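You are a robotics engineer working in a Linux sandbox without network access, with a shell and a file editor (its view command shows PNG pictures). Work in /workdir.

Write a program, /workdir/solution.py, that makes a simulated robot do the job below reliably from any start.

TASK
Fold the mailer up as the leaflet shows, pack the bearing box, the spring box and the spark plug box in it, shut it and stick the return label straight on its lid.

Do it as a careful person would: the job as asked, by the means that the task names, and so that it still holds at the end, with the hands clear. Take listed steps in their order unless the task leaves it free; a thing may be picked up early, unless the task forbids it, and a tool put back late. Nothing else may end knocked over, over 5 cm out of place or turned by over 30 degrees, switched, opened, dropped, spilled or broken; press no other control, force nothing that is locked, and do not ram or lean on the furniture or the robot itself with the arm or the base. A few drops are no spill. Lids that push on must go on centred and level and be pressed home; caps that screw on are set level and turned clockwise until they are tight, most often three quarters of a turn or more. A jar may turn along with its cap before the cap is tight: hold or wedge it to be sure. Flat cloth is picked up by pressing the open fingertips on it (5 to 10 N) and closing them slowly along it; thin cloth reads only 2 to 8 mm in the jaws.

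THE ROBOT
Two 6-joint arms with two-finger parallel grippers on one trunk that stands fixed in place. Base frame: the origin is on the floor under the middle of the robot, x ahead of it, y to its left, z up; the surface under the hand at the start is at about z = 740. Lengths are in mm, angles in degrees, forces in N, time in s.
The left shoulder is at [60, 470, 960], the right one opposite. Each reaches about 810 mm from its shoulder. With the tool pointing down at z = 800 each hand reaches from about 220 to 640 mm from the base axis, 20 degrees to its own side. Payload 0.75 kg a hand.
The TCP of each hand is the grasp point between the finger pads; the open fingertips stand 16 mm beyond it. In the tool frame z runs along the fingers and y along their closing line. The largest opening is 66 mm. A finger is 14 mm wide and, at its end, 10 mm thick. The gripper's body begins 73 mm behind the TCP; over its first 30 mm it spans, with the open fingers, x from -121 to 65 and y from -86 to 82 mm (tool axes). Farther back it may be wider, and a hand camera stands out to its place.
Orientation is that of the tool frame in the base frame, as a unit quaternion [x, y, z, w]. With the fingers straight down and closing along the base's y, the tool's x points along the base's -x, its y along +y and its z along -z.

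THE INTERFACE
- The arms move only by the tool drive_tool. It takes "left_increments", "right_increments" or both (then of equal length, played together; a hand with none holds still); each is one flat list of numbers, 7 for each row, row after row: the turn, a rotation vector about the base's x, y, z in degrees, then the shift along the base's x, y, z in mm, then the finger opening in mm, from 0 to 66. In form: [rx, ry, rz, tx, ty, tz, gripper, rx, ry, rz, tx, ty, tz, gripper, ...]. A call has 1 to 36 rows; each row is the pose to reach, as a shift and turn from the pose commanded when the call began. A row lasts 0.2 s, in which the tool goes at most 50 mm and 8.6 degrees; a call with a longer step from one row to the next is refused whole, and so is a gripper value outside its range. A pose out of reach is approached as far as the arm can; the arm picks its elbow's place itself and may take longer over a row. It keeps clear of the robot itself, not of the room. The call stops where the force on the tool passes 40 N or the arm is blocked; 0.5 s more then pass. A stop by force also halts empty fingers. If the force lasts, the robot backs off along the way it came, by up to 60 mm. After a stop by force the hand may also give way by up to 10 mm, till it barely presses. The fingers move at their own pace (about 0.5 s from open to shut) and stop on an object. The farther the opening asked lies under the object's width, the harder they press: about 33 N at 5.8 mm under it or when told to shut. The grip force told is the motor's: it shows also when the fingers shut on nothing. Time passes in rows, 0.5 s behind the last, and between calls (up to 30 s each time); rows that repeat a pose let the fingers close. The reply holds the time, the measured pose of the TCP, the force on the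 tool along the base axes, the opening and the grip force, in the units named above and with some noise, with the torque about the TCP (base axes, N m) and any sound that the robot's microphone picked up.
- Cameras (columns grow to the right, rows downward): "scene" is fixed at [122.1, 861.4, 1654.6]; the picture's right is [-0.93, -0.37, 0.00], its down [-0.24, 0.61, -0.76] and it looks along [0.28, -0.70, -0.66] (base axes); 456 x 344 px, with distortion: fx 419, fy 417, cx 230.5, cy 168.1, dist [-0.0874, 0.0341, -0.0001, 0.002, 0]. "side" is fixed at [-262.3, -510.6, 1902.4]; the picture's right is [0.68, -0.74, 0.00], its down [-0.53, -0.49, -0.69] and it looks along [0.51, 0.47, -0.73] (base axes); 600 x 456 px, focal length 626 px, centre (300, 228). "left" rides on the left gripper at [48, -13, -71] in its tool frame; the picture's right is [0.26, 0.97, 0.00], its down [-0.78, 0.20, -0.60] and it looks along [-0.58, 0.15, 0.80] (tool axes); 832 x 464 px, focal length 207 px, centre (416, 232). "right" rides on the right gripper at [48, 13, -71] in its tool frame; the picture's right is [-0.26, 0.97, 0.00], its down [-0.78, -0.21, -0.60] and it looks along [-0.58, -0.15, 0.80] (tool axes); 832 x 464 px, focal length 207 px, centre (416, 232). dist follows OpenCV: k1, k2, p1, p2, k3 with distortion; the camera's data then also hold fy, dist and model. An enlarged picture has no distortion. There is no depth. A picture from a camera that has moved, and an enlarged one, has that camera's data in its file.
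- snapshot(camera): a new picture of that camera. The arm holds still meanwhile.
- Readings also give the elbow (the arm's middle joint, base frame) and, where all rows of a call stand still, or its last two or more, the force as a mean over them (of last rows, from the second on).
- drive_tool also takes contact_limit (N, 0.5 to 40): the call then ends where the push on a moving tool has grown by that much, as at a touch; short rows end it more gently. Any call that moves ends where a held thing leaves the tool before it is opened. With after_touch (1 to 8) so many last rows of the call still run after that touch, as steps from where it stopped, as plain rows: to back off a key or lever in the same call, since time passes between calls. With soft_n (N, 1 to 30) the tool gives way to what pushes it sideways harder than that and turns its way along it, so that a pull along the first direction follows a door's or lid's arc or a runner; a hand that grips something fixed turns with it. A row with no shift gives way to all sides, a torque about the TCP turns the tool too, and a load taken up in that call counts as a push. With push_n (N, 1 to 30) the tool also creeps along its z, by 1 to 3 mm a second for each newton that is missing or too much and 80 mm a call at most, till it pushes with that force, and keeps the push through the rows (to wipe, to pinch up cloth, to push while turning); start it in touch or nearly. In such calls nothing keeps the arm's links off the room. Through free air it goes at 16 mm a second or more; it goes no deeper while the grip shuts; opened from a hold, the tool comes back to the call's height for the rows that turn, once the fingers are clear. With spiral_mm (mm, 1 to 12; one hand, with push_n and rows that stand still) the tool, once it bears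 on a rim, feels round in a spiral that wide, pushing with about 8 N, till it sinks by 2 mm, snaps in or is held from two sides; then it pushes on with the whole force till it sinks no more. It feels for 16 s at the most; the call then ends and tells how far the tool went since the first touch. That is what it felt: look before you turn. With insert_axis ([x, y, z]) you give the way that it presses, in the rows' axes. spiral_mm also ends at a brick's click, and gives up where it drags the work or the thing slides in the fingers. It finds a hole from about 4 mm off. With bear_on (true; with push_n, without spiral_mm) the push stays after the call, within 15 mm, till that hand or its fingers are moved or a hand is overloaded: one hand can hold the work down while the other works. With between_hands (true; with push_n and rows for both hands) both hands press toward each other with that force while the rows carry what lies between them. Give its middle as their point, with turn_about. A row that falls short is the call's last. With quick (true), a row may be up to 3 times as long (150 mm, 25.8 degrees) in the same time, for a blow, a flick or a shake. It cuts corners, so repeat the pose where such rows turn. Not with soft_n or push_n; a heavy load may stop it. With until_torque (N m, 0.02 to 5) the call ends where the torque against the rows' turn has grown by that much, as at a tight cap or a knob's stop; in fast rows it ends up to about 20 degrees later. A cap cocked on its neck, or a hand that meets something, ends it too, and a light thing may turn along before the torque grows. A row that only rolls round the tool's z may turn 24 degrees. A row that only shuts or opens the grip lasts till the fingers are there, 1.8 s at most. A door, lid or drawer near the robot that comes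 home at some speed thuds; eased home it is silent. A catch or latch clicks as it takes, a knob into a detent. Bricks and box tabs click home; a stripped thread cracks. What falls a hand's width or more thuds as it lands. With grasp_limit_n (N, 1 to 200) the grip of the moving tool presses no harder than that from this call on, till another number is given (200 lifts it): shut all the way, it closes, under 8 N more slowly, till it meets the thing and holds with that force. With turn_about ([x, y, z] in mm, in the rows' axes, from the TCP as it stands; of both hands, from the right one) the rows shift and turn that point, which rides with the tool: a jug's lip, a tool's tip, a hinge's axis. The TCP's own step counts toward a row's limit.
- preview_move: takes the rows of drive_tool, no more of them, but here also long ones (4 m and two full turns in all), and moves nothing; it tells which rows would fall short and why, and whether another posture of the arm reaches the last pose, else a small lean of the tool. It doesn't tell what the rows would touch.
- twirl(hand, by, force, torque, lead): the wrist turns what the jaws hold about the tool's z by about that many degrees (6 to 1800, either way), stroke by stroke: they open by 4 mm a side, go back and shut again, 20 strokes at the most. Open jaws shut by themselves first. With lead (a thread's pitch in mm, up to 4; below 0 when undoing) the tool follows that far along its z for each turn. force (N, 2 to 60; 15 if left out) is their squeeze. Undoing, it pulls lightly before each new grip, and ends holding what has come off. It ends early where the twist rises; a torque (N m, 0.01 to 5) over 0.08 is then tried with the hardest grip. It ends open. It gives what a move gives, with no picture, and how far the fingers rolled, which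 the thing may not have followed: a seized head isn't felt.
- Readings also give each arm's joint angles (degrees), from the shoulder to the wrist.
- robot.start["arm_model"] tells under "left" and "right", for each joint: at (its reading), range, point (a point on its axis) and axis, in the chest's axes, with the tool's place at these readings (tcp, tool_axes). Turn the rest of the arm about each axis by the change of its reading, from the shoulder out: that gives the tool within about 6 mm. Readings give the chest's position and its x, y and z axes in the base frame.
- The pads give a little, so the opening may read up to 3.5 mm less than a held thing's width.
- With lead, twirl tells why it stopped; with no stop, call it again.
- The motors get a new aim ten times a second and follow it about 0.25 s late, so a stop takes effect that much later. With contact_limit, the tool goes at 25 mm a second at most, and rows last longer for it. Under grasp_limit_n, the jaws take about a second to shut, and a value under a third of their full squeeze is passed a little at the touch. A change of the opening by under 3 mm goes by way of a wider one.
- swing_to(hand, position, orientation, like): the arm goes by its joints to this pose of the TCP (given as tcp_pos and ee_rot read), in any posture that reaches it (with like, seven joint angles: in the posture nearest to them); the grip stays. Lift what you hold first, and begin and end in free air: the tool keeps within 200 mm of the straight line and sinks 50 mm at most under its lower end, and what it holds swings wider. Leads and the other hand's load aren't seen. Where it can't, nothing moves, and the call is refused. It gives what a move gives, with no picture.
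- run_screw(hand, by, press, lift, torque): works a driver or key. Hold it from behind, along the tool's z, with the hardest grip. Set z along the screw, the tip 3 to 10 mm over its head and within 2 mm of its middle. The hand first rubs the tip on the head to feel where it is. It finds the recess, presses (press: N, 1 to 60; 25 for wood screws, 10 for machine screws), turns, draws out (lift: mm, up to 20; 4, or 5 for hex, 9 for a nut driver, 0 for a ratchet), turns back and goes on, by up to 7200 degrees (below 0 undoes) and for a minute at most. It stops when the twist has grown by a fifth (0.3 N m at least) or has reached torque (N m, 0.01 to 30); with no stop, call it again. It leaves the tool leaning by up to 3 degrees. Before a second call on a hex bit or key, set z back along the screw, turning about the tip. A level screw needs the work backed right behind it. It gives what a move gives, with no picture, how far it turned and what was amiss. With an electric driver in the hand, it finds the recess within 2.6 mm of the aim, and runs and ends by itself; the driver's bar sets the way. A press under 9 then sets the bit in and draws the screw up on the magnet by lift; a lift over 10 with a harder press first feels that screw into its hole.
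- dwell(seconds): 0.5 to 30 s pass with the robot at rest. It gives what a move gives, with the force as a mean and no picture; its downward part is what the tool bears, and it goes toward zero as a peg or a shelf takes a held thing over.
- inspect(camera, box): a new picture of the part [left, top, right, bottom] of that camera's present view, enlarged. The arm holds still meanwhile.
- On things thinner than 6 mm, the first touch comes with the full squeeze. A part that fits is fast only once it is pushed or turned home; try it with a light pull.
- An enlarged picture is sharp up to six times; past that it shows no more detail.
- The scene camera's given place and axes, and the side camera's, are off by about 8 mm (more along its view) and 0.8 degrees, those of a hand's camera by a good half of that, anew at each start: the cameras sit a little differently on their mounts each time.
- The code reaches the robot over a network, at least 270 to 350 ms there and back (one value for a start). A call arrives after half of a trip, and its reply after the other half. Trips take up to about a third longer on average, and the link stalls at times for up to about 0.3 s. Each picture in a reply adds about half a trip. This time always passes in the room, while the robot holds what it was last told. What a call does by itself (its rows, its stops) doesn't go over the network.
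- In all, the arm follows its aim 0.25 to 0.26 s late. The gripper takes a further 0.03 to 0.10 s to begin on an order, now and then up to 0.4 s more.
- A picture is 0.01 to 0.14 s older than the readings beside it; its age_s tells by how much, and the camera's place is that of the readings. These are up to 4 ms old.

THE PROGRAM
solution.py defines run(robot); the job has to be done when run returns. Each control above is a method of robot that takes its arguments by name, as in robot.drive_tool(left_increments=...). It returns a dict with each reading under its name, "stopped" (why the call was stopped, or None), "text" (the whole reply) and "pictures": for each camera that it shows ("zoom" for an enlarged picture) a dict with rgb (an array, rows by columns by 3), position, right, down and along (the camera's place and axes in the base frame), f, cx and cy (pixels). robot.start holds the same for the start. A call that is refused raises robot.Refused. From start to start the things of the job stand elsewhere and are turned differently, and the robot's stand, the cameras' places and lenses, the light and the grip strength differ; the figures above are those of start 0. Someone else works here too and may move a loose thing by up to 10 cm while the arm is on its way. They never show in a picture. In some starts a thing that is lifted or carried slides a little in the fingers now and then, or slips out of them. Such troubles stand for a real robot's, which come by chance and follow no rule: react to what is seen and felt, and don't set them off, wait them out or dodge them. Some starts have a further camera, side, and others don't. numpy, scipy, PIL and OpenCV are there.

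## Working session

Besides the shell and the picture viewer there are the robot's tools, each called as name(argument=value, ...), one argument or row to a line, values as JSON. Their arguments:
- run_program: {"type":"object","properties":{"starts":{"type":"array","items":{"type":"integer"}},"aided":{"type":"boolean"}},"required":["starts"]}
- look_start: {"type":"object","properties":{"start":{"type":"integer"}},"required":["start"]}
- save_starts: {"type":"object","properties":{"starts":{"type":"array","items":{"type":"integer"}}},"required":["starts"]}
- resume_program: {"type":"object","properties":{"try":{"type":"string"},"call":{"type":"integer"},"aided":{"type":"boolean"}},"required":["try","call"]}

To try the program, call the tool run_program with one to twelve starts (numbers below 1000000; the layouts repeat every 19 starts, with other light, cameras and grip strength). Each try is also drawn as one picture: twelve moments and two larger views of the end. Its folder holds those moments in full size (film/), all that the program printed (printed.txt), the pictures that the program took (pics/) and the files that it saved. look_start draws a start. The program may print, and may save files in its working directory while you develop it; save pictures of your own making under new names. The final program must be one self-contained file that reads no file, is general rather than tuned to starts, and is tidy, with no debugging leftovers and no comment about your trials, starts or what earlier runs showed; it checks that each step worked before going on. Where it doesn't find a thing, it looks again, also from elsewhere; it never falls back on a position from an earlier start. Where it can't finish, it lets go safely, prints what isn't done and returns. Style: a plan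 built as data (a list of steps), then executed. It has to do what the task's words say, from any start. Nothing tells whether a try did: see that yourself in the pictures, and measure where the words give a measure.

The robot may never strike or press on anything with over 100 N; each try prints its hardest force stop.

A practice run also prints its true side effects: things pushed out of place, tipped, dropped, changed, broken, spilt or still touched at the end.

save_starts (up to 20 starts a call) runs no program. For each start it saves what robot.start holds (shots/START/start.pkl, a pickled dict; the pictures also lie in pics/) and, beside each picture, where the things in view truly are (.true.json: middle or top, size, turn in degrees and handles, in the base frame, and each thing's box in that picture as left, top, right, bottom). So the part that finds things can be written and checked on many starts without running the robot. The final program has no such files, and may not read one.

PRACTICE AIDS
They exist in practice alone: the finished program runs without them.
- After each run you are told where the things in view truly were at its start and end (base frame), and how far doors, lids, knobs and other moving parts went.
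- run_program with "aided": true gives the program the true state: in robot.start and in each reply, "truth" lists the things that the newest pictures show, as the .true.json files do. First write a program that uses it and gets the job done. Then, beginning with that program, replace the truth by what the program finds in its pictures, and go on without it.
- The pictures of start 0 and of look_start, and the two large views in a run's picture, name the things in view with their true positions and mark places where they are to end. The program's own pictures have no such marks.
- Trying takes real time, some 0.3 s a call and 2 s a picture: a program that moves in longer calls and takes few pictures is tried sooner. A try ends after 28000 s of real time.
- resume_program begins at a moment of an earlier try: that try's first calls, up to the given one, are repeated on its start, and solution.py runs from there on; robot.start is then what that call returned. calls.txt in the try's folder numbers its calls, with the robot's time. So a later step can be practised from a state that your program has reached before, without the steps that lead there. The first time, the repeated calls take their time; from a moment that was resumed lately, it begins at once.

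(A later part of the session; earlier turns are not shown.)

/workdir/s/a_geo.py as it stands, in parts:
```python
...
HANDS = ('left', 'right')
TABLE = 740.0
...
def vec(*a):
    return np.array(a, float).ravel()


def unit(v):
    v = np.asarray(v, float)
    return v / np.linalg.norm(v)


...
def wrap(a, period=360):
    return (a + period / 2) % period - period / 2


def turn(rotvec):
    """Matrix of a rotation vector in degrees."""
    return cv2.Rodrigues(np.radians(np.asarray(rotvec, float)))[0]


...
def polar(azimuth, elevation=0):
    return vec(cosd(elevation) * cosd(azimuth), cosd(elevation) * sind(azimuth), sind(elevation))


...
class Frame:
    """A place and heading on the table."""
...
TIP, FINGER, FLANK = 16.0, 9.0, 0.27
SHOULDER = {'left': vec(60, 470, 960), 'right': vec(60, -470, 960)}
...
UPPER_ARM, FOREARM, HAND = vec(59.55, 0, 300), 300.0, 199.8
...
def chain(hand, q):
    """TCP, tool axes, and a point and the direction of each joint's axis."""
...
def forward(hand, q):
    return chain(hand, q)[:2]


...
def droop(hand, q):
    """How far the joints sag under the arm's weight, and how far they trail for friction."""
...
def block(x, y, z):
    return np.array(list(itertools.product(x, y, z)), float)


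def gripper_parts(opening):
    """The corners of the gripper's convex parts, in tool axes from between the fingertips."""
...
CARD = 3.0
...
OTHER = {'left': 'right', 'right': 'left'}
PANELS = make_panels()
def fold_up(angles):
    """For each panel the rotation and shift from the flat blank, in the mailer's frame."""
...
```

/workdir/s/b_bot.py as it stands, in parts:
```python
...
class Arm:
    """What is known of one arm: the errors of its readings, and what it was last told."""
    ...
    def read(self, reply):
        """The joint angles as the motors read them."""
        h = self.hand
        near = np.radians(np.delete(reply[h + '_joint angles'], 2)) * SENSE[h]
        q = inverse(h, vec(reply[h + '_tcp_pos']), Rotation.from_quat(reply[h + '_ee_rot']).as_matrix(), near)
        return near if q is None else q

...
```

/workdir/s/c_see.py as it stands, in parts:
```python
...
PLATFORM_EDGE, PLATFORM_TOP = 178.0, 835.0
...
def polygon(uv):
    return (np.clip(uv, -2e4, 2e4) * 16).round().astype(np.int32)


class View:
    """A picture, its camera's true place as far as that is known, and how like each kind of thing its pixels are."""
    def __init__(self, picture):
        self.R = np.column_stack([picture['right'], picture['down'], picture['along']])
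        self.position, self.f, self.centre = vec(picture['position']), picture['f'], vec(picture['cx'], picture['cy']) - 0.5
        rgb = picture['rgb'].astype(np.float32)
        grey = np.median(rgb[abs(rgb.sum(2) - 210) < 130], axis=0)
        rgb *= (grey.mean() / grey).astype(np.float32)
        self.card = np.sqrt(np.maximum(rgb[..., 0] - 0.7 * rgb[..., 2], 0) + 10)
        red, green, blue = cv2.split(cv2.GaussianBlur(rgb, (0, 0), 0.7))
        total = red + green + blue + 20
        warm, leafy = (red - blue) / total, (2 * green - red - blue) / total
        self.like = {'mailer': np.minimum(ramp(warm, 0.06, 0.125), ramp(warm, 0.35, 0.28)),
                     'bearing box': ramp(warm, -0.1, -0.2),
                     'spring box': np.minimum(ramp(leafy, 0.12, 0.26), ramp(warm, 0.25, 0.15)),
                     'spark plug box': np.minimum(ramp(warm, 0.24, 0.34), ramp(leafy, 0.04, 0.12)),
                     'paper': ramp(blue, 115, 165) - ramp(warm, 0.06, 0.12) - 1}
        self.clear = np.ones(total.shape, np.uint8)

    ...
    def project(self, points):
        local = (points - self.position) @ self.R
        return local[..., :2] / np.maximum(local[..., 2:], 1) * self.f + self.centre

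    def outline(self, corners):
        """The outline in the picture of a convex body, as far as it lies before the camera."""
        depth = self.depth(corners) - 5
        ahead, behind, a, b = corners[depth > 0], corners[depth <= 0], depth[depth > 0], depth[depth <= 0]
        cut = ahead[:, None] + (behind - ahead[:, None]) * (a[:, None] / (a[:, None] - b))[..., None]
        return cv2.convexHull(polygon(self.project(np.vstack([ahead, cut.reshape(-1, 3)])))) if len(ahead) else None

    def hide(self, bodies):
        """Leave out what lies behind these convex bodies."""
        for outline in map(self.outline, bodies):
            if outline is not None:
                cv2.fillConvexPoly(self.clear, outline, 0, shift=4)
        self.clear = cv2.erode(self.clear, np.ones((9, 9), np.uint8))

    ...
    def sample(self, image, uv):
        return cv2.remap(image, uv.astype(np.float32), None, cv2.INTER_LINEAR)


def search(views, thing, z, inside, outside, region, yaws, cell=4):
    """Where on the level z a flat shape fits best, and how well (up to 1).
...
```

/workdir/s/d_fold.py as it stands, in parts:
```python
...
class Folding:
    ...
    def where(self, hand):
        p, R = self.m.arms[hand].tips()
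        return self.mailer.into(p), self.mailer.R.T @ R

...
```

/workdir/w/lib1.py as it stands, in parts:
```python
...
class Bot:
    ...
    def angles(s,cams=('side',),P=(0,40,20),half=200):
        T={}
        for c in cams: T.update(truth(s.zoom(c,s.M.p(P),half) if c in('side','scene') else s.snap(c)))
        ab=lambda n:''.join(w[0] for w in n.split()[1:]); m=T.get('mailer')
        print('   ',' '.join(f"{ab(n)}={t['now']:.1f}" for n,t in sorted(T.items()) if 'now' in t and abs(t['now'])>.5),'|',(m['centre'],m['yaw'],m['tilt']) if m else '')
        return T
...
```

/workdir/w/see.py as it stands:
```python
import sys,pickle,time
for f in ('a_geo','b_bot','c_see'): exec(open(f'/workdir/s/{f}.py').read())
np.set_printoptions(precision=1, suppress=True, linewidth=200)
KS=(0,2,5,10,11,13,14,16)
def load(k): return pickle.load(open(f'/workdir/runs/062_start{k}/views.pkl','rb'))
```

View /workdir/w/a.png

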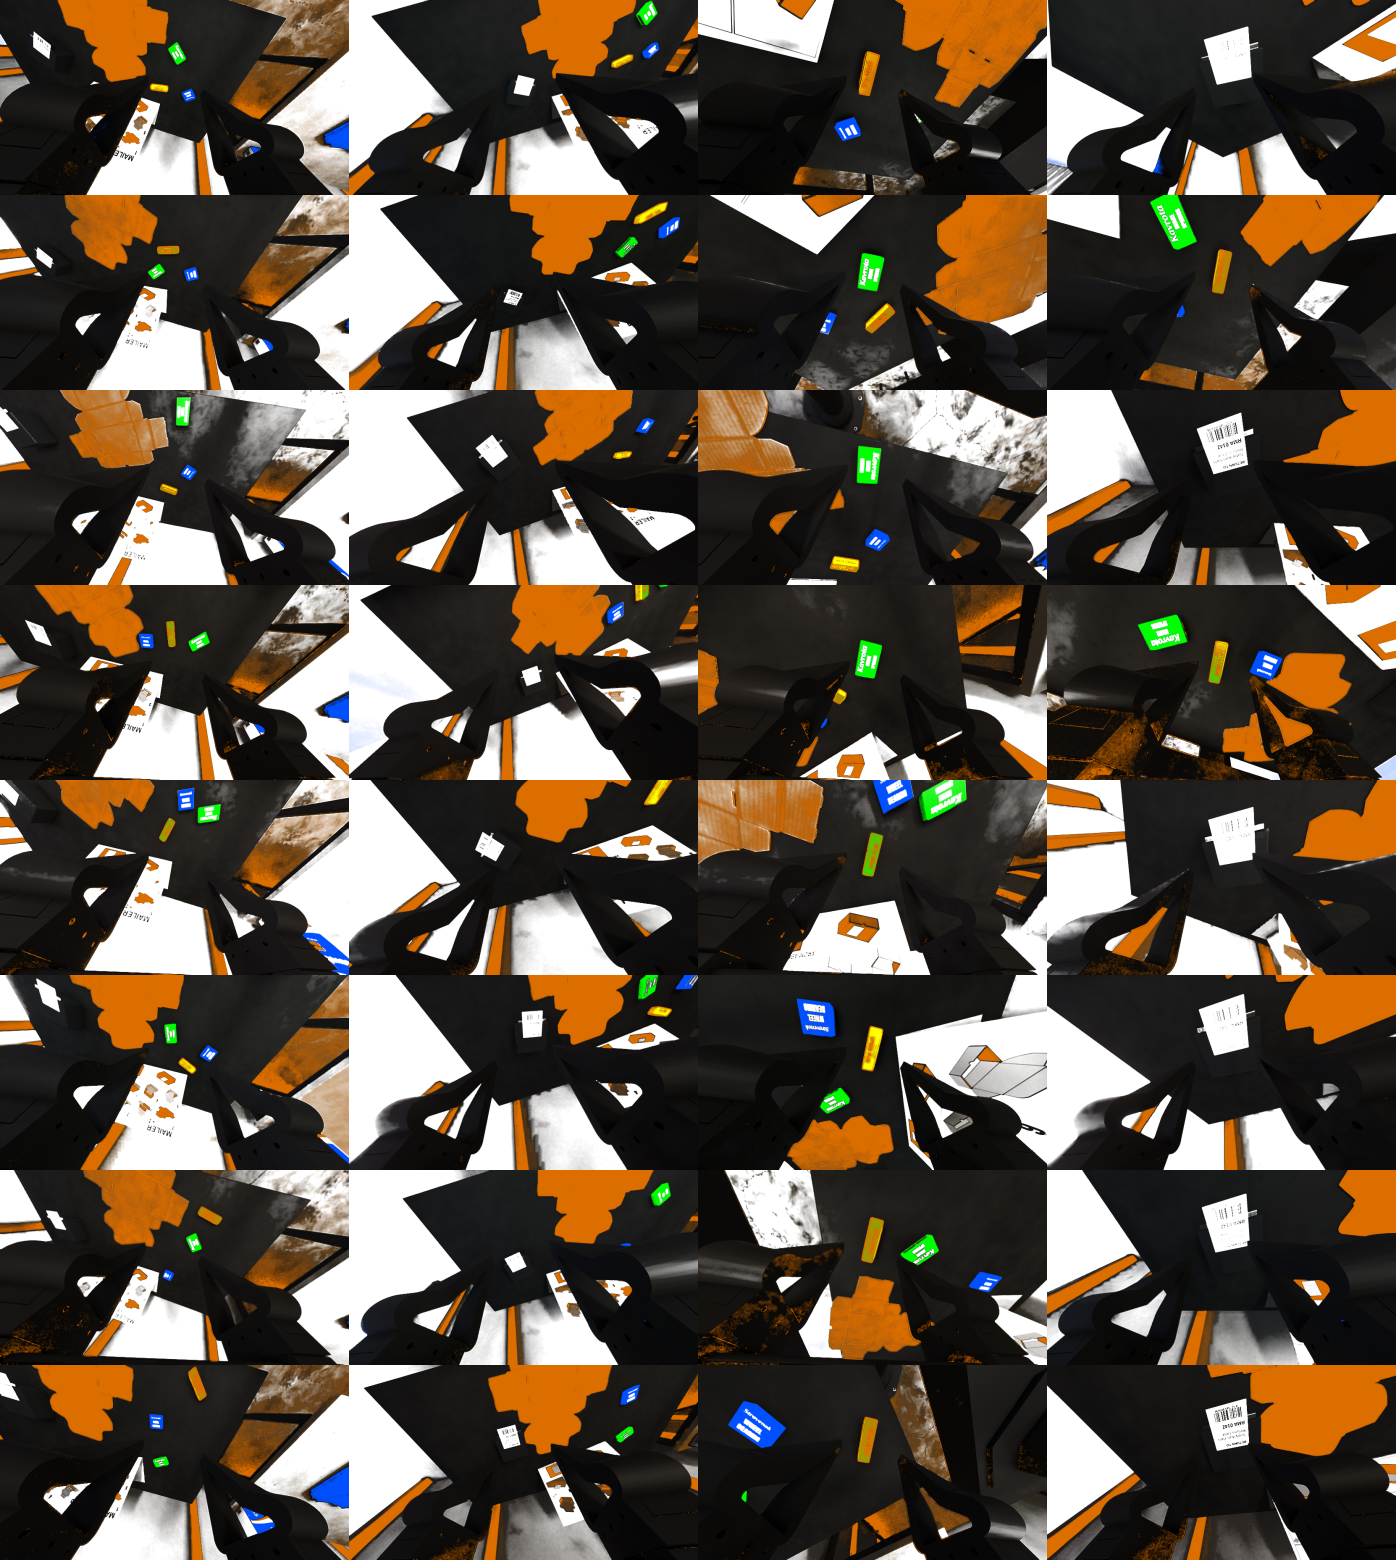

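```bash
cd /workdir; cat >> s/c_see.py <<'E'


def grown(outline, margin):
    """A convex outline round this one, about `margin` away."""
    points = (outline[:, None] + np.array([polar(a) for a in range(0, 360, 30)]) * margin).reshape(-1, 3)
    return points[ConvexHull(points[:, :2]).vertices]


def make_rim():
    """Samples along all panels' edges: their panel, place, outward direction, and the hinge that they lie on, or 0."""
    rim = []
    for i, (*_, outline) in enumerate(PANELS.values()):
        for a, b in zip(outline, np.roll(outline, -1, 0)):
            out, n = unit(np.cross(b - a, Z)), int(np.linalg.norm(b - a) / 6)
            for p in (a + (b - a) * (k + 0.5) / n for k in range(n)):
                beyond = panel_at(p[:2] + out[:2] * 1.5)
                rim.append((i, p, out, max(i, beyond) if beyond >= 0 else 0))
    return [np.array(column) for column in zip(*rim)]


def panel_at(xy):
    column, row = np.moveaxis(np.clip(xy + 300.5, 0, 599).astype(int), -1, 0)
    return BLANK[row, column]


OUTLINES = [outline for *_, outline in PANELS.values()]
BLANK = np.full((600, 600), -1, np.int16)
for number, panel_outline in enumerate(OUTLINES):
    cv2.fillPoly(BLANK, [polygon(panel_outline[:, :2] + 300)], number, shift=4)
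RIM_PANEL, RIM_POINT, RIM_OUT, RIM_HINGE = make_rim()


class Shape:
    """The mailer at a place, with its hinges at these angles."""

    def __init__(self, place, angles):
        placed = fold_up(angles).values()
        self.place, self.angles = place, angles
        self.R, self.shift = place.R @ np.array([R for R, _ in placed]), place.out([t for _, t in placed])

    def points(self, panels, flat):
        return np.einsum('nij,nj->ni', self.R[panels], flat) + self.shift[panels]

    def eyes(self, view):
        """The camera's place in each panel's flat frame."""
        return np.einsum('ki,kij->kj', view.position - self.shift, self.R)

    def cast(self, view, points):
        """How far beyond each point the line of sight to it first meets the mailer."""
        eyes, rays = self.eyes(view)[:, None], (points - view.position) @ self.R
        part = (CARD / 2 - eyes[..., 2]) / (rays[..., 2] + 1e-9)
        met = panel_at(eyes[..., :2] + rays[..., :2] * part[..., None]) == np.arange(len(PANELS))[:, None]
        return (np.where(met & (part > 0), part, np.inf).min(0) - 1) * np.linalg.norm(rays[0], axis=1)

    def rim(self, view):
        """The edges in sight: panel, flat place, pixel, outward direction there, length, and whether card lies beyond."""
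        inside = (self.eyes(view)[:, 2] > CARD / 2)[RIM_PANEL]
        bent = np.array([self.angles.get(name, 0) > 25 for name in PANELS])
        flat = RIM_POINT + np.outer(inside - 0.5, Z * CARD)
        points = self.points(RIM_PANEL, flat)
        uv = view.project(points)
        seen = ((RIM_HINGE == 0) | (bent[RIM_HINGE] & ~inside)) & (view.sample(view.clear, uv[None])[0] > 0)
        seen[seen] = self.cast(view, points[seen]) > -2.5
        panels, flat, uv, out = RIM_PANEL[seen], flat[seen], uv[seen], RIM_OUT[seen]
        ahead = view.project(self.points(panels, flat + np.cross(Z, out))) - uv
        length = np.linalg.norm(ahead, axis=1) + 1e-9
        normal = ahead[:, ::-1] * (-1, 1) * ((inside[seen] * 2 - 1) / length)[:, None]
        depth = view.depth(points[seen])[:, None]
        beyond = view.position + np.column_stack([(uv + normal * 4 - view.centre) / view.f, np.ones(len(uv))]) * depth @ view.R.T
        return panels, flat, uv, normal, length, np.isfinite(self.cast(view, beyond))


def contrast(view, uv, normal, on_card, reach):
    """How strongly the picture shows an edge at each step along these normals."""
    steps = np.linspace(-reach, reach, 25)
    image = view.card if reach < 8 else cv2.blur(view.card, (int(reach / 8) * 2 + 1,) * 2)
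    at, across = uv[:, None] + normal[:, None] * steps[:, None], normal[:, None] * max(0.9, reach / 10)
    drop = view.sample(image, at - across) - view.sample(image, at + across)
    return steps, np.where(on_card[:, None], abs(drop), drop) * view.sample(view.clear, at)


def find_edges(view, shape, reach):
    """For edges of the shape: panel, flat place, where the picture shows them, their normal there, and a weight."""
    panels, flat, uv, normal, length, on_card = shape.rim(view)
    if not len(uv):
        return panels, flat, uv, normal, length
    steps, drop = contrast(view, uv, normal, on_card, reach)
    k = (drop * np.exp(-0.7 * (steps / reach) ** 2))[:, 1:-1].argmax(1) + 1
    a, b, c = (drop[np.arange(len(k)), k + i] for i in (-1, 0, 1))
    offset = steps[k] + np.clip((a - c) / np.minimum(a - 2 * b + c, -1e-6), -1, 1) * reach / 24
    weight = np.clip(b / 1.5 - 0.2, 0, 1) * np.minimum(length, 1) * np.where(on_card, 0.4, 1)
    return panels, flat, uv + normal * offset[:, None], normal, weight


def align(model, sigma, reaches):
    """Fit a model's numbers, zero with these deviations, to the edges. The model gives a shape and views for them.

    Returns the numbers, how uncertain they remain, and for each view the share of edges that it shows in their places.
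    """
    x = np.zeros(len(sigma))
    for reach in reaches:
        shape, views = model(x)
        edges = [find_edges(view, shape, reach) for view in views]

        def errors(x):
            shape, views = model(x)
            return np.concatenate([((view.project(shape.points(panels, flat)) - uv) * normal).sum(1) + view.swell
                                   for view, (panels, flat, uv, normal, _) in zip(views, edges)])
        error, weight, scale = errors(x), np.concatenate([e[-1] for e in edges]), max(0.5, reach / 4)
        slope = np.column_stack([(errors(x + d) - error) / 0.01 for d in np.eye(len(x)) * 0.01])
        step = x * 0
        for _ in range(5):
            weighted = slope.T * (weight / 6 / (scale ** 2 + (error + slope @ step) ** 2))
            spread = np.linalg.inv(weighted @ slope + np.diag(sigma ** -2.0))
            step = -spread @ (weighted @ error + x / sigma ** 2)
        x = x + step
    hits = np.split((abs(errors(x)) < 1) & (weight > 0), np.cumsum([len(e[-1]) for e in edges])[:-1])
    return x, np.sqrt(np.diag(spread)), np.array([(h.sum() + 5) / (len(h) + 10) for h in hits])
E
sed -i 's/        self.clear = np.ones(total.shape, np.uint8)/        self.clear, self.swell = np.ones(total.shape, np.uint8), 0.0/' s/c_see.py
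cat >> w/see.py <<'E'
PLATFORM=block((-150,PLATFORM_EDGE),(-620,620),(770,PLATFORM_TOP))
def bodies(h,q,g):
    p,R,pts,_=chain(h,q); p=p+R[:,2]*TIP
    return [p+V@R.T for V in gripper_parts(g)]+[np.vstack([a+block((-40,40),(-40,40),(-40,40)) for a in pts[i:i+2]]) for i in (1,2)]
def shots(L):
    out=[]
    for l in L:
        h=l['hand']; v=View(l['pic']); v.hand=h; q={s:Arm(s).read(l['reply']) for s in HANDS}; v.q=q[h]
        v.hide(bodies(h,q[h],66)[:2]+bodies(OTHER[h],q[OTHER[h]],66)+[PLATFORM])
        p,R=forward(h,v.q); v.mount=R.T@v.R,(v.position-p)@R
        out.append(v)
    return out
def corrected(v,c):
    w=copy.copy(v); p,R=forward(v.hand,v.q+np.radians(c[:6]))
    w.R,w.position,w.swell=R@turn(c[6:9])@v.mount[0],p+R@(v.mount[1]+c[9:12]),c[12]
    return w
SIG=vec([1.5]*6+[.45]*3+[3]*3+[.5])
def calibrate(V,reaches=(40,28,20,14,10,7,5,3,2,2),pre=np.zeros(26)):
    cor=lambda x:[corrected(v,x[13*HANDS.index(v.hand):][:13]) for v in V]
    P,sc=search(cor(pre),'mailer',TABLE,OUTLINES,[grown(o,30) for o in OUTLINES],((200,560),(-250,200)),range(0,360,5),8)
    def model(x): return Shape(Frame(*(P.origin[:2]+x[26:28]),P.yaw+x[28]),{}),cor(x[:26]+pre)
    x,sd,hit=align(model,np.r_[SIG,SIG,30,30,8],reaches)
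    return P,sc,x,sd,hit,model(x)
def draw(v,l,S,z=1):
    im=l['pic']['rgb'][:,:,::-1].copy(); im[v.clear==0]//=2; im=cv2.resize(im,None,fx=z,fy=z)
    _,_,uv,n,ln,oc=S.rim(v)
    for p,d,o in zip((uv+.5)*z-.5,n,oc): cv2.line(im,tuple((p*16).astype(int)),tuple(((p+d*2*z)*16).astype(int)),(255,0,255) if o else (0,255,0),1,cv2.LINE_AA,4)
    return im
E
cat > w/t4.py <<'E'
exec(open('/workdir/w/see.py').read())
CAL={}
for k in KS:
    L=load(k); t=time.time(); V=shots(L[:20]); t1=time.time()
    P,sc,x,sd,hit,(S,W)=calibrate(V); T=L[19]['truth']['mailer']; CAL[k]=x
    print(k,'%.1f %.1f'%(t1-t,time.time()-t1),P.origin[:2],P.yaw,round(sc,2),S.place.origin[:2],round(wrap(S.place.yaw),1),T['centre'],T['yaw']); print('  ',x[:13],x[13:26]); print('  ',(hit*100).round().astype(int))
    if k==14: ims=[cv2.resize(draw(W[i],L[i],S),None,fx=.7,fy=.7,interpolation=cv2.INTER_AREA) for i in (2,3,4,5,8,9)]; cv2.imwrite('w/a.png',np.vstack([np.hstack(ims[:3]),np.hstack(ims[3:])]))
print(sd); pickle.dump(CAL,open('w/cal.pkl','wb'))
E
python3 w/t4.py
```

```text
0 3.2 4.3 [384. -18.] 275 0.75 [367.7 -20.9] -84.1 [374.0, -22.0, 741.0] -84.0
   [ 0.7  0.1 -0.1 -1.1  2.7 -0.   0.1 -0.2  0.   4.9 -2.  -3.7  0.2] [ 0.1 -0.3  0.4  0.2  0.7 -1.2  0.1 -0.2 -0.1 -0.1 -2.3  3.6  0.3]
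   [97 92 98 96 96 98 98 96 98 96 98 95 98 96 97 96 97 95 98 95]
2 2.0 4.4 [336. -58.] 255 0.68 [343.8 -68.3] -106.5 [342.0, -66.0, 741.0] -107.0
   [-0.  -0.3  0.3 -0.8 -1.4  3.6 -0.4  0.1  0.3  2.4 -2.7  1.2  0.3] [ 0.9  0.2  0.2 -3.2 -0.8  0.1  0.4 -0.1  0.   3.9  1.3  1.9  0.2]
   [96 97 92 98 92 96 93 98 92 96 89 94 94 96 97 89 96 98 92 95]
5 1.3 4.6 [472.   6.] 110 0.58 [460.7  25. ] 106.3 [465.0, 20.0, 741.0] 106.0
   [-0.2  0.5 -0.5  2.2  3.   5.6 -0.3 -0.5  0.6  0.9 -4.6  1.7  0.3] [ 0.1 -0.3  0.2  1.7 -0.5  0.2 -0.1  0.2  0.  -4.8 -1.5  7.3  0.2]
   [97 97 91 96 86 93 90 93 89 98 95 91 97 95 91 88 95 89 93 91]
10 1.4 4.7 [368. -98.] 305 0.55 [360.5 -94.4] -58.9 [357.0, -96.0, 741.0] -59.0
   [-0.9 -0.1  0.3  2.9 -1.7 -1.6  0.4 -0.2 -0.1  5.1 -4.7 -4.5  0.5] [ 0.  -0.1 -0.4  0.8 -0.6  5.2  0.5  0.4  0.5 -3.2 -1.3 -1.7  0.3]
   [93 89 92 98 87 96 92 95 89 96 89 93 94 97 92 89 95 95 91 93]
11 1.3 4.2 [248. -66.] 240 0.5 [245.2 -79. ] -119.3 [246.0, -76.0, 741.0] -119.0
   [-0.1 -0.2  0.2 -0.7 -0.4  1.4  0.2 -0.2  0.1  1.5 -1.5 -2.6  0.3] [ 1.4  0.1  0.1 -4.7  0.1  1.3 -0.3  0.1  0.1 -2.4 -0.6  5.8  0.4]
   [96 96 97 97 95 97 96 96 97 97 96 93 96 96 94 89 96 94 97 94]
13 1.5 4.5 [328.  22.] 270 0.67 [330.2  16. ] -88.2 [329.0, 16.0, 741.0] -89.0
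   [ 0.7 -0.4  0.2 -1.4  0.1  1.3  0.1 -0.   0.2 -0.4 -1.7 -0.8  0.3] [ 1.  -0.2  0.5 -2.2 -2.2  1.8  0.  -0.3  0.2 -1.7 -1.   0.8  0.4]
   [96 96 96 97 94 97 97 93 98 96 97 92 98 93 97 90 98 90 97 94]
14 1.2 4.5 [360.  54.] 260 0.61 [375.3  38. ] -100.5 [368.0, 41.0, 741.0] -100.0
   [ 0.8 -0.1 -0.4 -3.1 -1.7  1.8 -0.1  0.2  0.1  1.7  0.3 -6.2  0.4] [ 0.4  0.3 -0.3 -2.  -1.2 -0.1 -0.1 -0.  -0.1 -2.4  3.   0.7  0.3]
   [89 97 92 95 93 96 95 96 92 97 95 87 93 90 96 94 94 96 94 93]
16 1.3 4.3 [ 352. -138.] 265 0.62 [ 345.4 -135.6] -93.5 [350.0, -137.0, 741.0] -94.0
   [-0.6  0.4 -0.4  1.8  2.2  0.1  0.3  0.3 -0.   1.   1.5  2.7  0.4] [ 0.6 -0.2  0.3 -1.   0.6 -1.1 -0.2  0.  -0.1  7.7  1.3 -3.4  0.2]
   [93 95 96 96 94 97 96 97 94 98 97 95 97 97 97 94 97 98 96 98]
[0.  0.1 0.1 0.  0.  0.4 0.  0.  0.4 0.3 0.5 0.6 0.1 0.  0.1 0.1 0.  0.  0.4 0.  0.  0.4 0.2 0.5 0.3 0.1 0.3 0.3 0. ]
```

View /workdir/w/a.png

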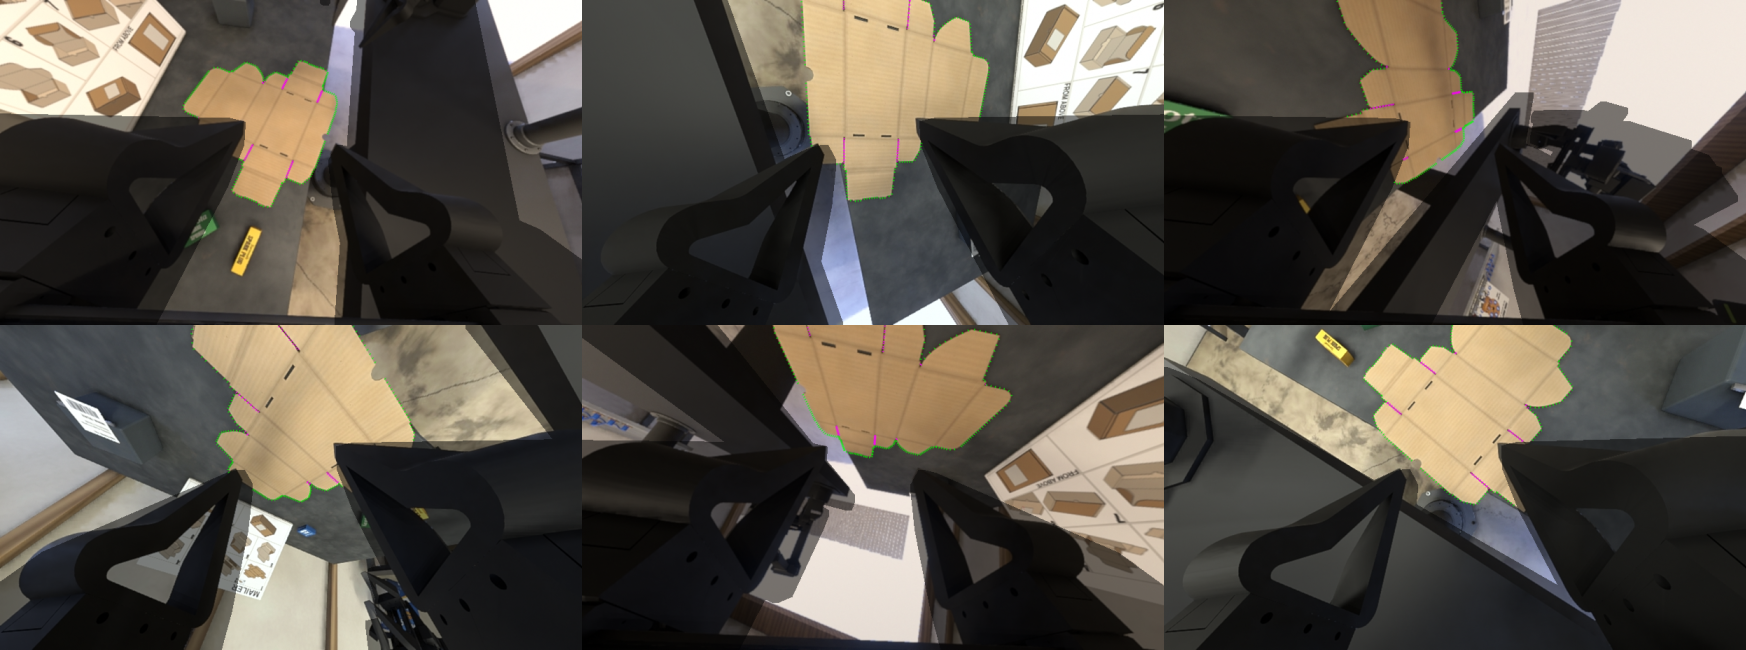

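```bash
cd /workdir; cat > w/t4.py <<'E'
exec(open('/workdir/w/see.py').read())
CAL=pickle.load(open('w/cal.pkl','rb'))
def cor2(v,c,e):
    global UPPER_ARM,FOREARM
    w=copy.copy(v); sag,play=droop(v.hand,v.q)
    q=v.q+np.radians(c[:6])+sag*e[5]*np.array([0,1,0,0,0,0])+sag*e[6]*np.array([0,0,1,0,0,0])+sag*e[7]*np.array([0,0,0,1,1,0])
    p,R,pts,ax=chain(v.hand,q); p=p+e[:3]+unit(pts[2]-pts[1])*e[3]+unit(pts[3]-pts[2])*e[4]
    T=turn([e[8],e[9],0]); p=SHOULDER[v.hand]+T@(p-SHOULDER[v.hand]); R=T@R
    w.R,w.position,w.swell=R@turn(c[6:9])@v.mount[0],p+R@(v.mount[1]+c[9:12]),c[12]; w.f=v.f*(1+e[10]/100)
    return w
o=1e-3
VAR={'none':[o]*11,'base':[4]*3+[o]*8,'links':[o]*3+[2,2]+[o]*6,'sag':[o]*5+[.5]*3+[o]*3,'f':[o]*10+[1],'all':[4]*3+[2,2,.5,.5,.5,.3,.3,1]}
for k in (0,5,14):
    L=load(k); V=shots(L[:20]); T=L[19]['truth']['mailer']
    P,sc,x0,sd,hit,(S,W)=calibrate(V); P=S.place; print(k,T['centre'],T['yaw'])
    for n,sg in VAR.items():
        def model(x): return Shape(Frame(*(P.origin[:2]+x[26:28]),P.yaw+x[28]),{}),[cor2(v,(x0+x[:29])[13*HANDS.index(v.hand):][:13],x[29+11*HANDS.index(v.hand):][:11]) for v in V]
        x,sd,hit=align(model,np.r_[SIG,SIG,30,30,8,sg,sg],(2,2,2))
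        S,W=model(x); E=[]
        for w in W:
            pn,fl,uv,nm,wt=find_edges(w,S,2); e=((w.project(S.points(pn,fl))-uv)*nm).sum(1)+w.swell; E+=list(e[wt>.5])
        print('  ',n,'%.3f'%np.median(np.abs(E)),S.place.origin[:2],round(wrap(S.place.yaw),1),'mount',(x0+x[:29])[9:12],(x0+x[:29])[22:25],np.round(x[29:][np.r_[sg,sg]>.01],2).tolist())
E
python3 w/t4.py
```

```text
0 [374.0, -22.0, 741.0] -84.0
   none 0.187 [367.8 -20.7] -84.1 mount [ 5.  -2.1 -3.9] [-0.1 -2.3  3.8] []
   base 0.181 [367.7 -20.7] -84.1 mount [ 4.9 -2.1 -3.7] [-0.2 -2.3  4.1] [0.01, 0.37, 0.63, -0.01, -0.36, 1.42]
   links 0.181 [366.4 -21.1] -84.1 mount [ 5.  -2.1 -4.3] [-0.2 -2.2  3.2] [-0.65, -0.36, -0.64, -1.5]
   sag 0.169 [366.5 -21. ] -84.1 mount [ 5.  -2.2 -3.7] [-0.1 -1.9  3.8] [0.13, -0.12, 0.12, 0.23, -0.02, 0.1]
   f 0.185 [367.7 -20.8] -84.1 mount [ 5.  -2.1 -3.9] [-0.3 -2.3  4.1] [-0.01, -0.22]
   all 0.121 [366.9 -20.6] -84.0 mount [ 4.9 -2.2 -4.4] [-0.3 -2.   3. ] [0.06, -0.93, 0.41, -0.86, -0.19, 0.1, -0.1, 0.08, 0.12, -0.11, -0.09, -0.04, 0.93, 1.01, -0.86, -0.97, 0.01, -0.11, 0.14, -0.07, -0.34, -0.0]
5 [465.0, 20.0, 741.0] 106.0
   none 0.161 [460.8  25. ] 106.2 mount [ 1.1 -4.7  1.7] [-5.  -1.5  7.5] []
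   base 0.156 [460.8  25.2] 106.2 mount [ 1.1 -4.7  1.7] [-5.1 -1.4  7.9] [0.01, 0.23, -0.35, -0.01, -0.23, 1.8]
   links 0.159 [460.1  24.3] 106.2 mount [ 1.  -4.7  1.7] [-5.  -1.5  6.8] [-0.31, 0.24, -0.61, -1.15]
   sag 0.156 [460.3  24.9] 106.2 mount [ 1.  -4.8  2.4] [-4.8 -1.3  6.9] [0.04, 0.05, 0.23, 0.13, -0.16, -0.12]
   f 0.159 [460.8  25. ] 106.2 mount [ 1.2 -4.7  1.4] [-5.1 -1.5  7.8] [0.14, -0.21]
   all 0.124 [460.   25.5] 106.3 mount [ 0.9 -4.5  2. ] [-5.  -1.2  7.2] [0.02, -0.44, 0.81, -0.48, -0.77, -0.05, -0.18, 0.16, 0.27, 0.09, 0.08, -0.01, 0.44, 1.58, -0.7, -0.65, 0.01, -0.08, 0.1, 0.11, -0.08, 0.01]
14 [368.0, 41.0, 741.0] -100.0
   none 0.160 [375.4  38.1] -100.5 mount [ 1.8  0.3 -6.5] [-2.5  3.   0.7] []
   base 0.166 [375.2  38.1] -100.5 mount [ 1.8  0.3 -6.5] [-2.5  3.   0.8] [0.01, 0.17, -0.62, -0.01, -0.17, 0.12]
   links 0.147 [374.8  37.5] -100.5 mount [ 1.7  0.2 -6.2] [-2.4  3.  -0. ] [0.24, -0.3, -1.01, -0.32]
   sag 0.166 [375.   37.8] -100.5 mount [ 1.7  0.2 -6.1] [-2.5  3.1  1.1] [0.0, -0.03, 0.06, 0.07, 0.05, 0.16]
   f 0.153 [375.4  38.1] -100.5 mount [ 1.7  0.2 -6.3] [-2.4  3.   0.7] [-0.07, 0.01]
   all 0.149 [374.   37.8] -100.5 mount [ 1.6  0.4 -6.2] [-2.8  3.   0.5] [0.06, -0.55, 0.07, -0.4, -1.14, -0.03, -0.02, 0.14, -0.09, 0.25, -0.11, -0.04, 0.55, 0.78, -1.19, -0.85, -0.04, -0.04, 0.14, -0.13, -0.06, -0.09]
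```

```bash
cd /workdir; cat > w/t4.py <<'E'
exec(open('/workdir/w/see.py').read())
CAL=pickle.load(open('w/cal.pkl','rb'))
BOXES = {'bearing box': (54, 54, 19), 'spring box': (75, 46, 18), 'spark plug box': (88, 24, 22)}
im=np.full((900,1000,3),255,np.uint8); plans=[]
def put(vals,c):
    for a,b in vals: cv2.circle(im,(int(500+a*900),int(600-b*900)),1,c,-1)
rng=np.random.default_rng(0)
for k in KS:
    L=load(k); V=shots(L); x=CAL[k]; W=[corrected(v,x[13*HANDS.index(v.hand):][:13]) for v in V]; T=L[-1]['truth']
    P,sc=search(W[:20],'mailer',TABLE,OUTLINES,[grown(o,30) for o in OUTLINES],((200,560),(-250,200)),[T['mailer']['yaw']],2); bias=(P.origin-T['mailer']['centre'])*(1,1,0)
    acc=0;cnt=0
    gx,gy=np.meshgrid(np.arange(100,1000,3.),np.arange(700,-700,-3.)); G=np.dstack([gx,gy,gx*0+741]); st=[]
    for l,w in zip(L,W):
        rgb=l['pic']['rgb'].astype(np.float32); grey=np.median(rgb[abs(rgb.sum(2)-210)<130],axis=0); rgb*=(grey.mean()/grey).astype(np.float32)
        r,g,b=cv2.split(cv2.GaussianBlur(rgb,(0,0),.7)); t=r+g+b+20; F=np.dstack([(r-b)/t,(2*g-r-b)/t,w.clear]).astype(np.float32)
        for n,c in (('bearing box',(255,0,0)),('spring box',(0,170,0)),('spark plug box',(0,200,220)),('mailer',(0,60,200))):
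            s=BOXES.get(n,(200,200,3)); f=Frame(*(vec(T[n]['centre'])+bias)[:2],T[n]['yaw']); p=f.out(np.c_[rng.uniform(-.4,.4,(25,2))*s[:2],np.full(25,s[2])])
            v=w.sample(F,w.project(p)[None])[0]; put(v[v[:,2]>.99,:2],c)
        a=w.sample(rgb,w.project(G)); a[w.sample(w.clear,w.project(G))==0]=np.nan; st.append(a)
    plans.append(np.nan_to_num(np.nanmedian(st,0))[...,::-1].clip(0,255).astype(np.uint8))
    for gx_ in range(200,1000,100): plans[-1][::6,(gx_-100)//3]=(0,0,255)
    for gy_ in range(-600,700,200): plans[-1][(700-gy_)//3,::6]=(0,0,255)
for a in np.arange(-.5,.6,.1): cv2.line(im,(int(500+a*900),0),(int(500+a*900),900),(190,)*3 if abs(a)>.01 else (0,0,0)); cv2.line(im,(0,int(600-a*900)),(1000,int(600-a*900)),(190,)*3 if abs(a)>.01 else (0,0,0))
cv2.imwrite('w/a.png',im[50:750]); cv2.imwrite('w/b.png',np.vstack([np.hstack(plans[:4]),np.hstack(plans[4:])]))
E
python3 w/t4.py 2>&1 | grep -v -i warn
```

```text
  plans.append(np.nan_to_num(np.nanmedian(st,0))[...,::-1].clip(0,255).astype(np.uint8))
```

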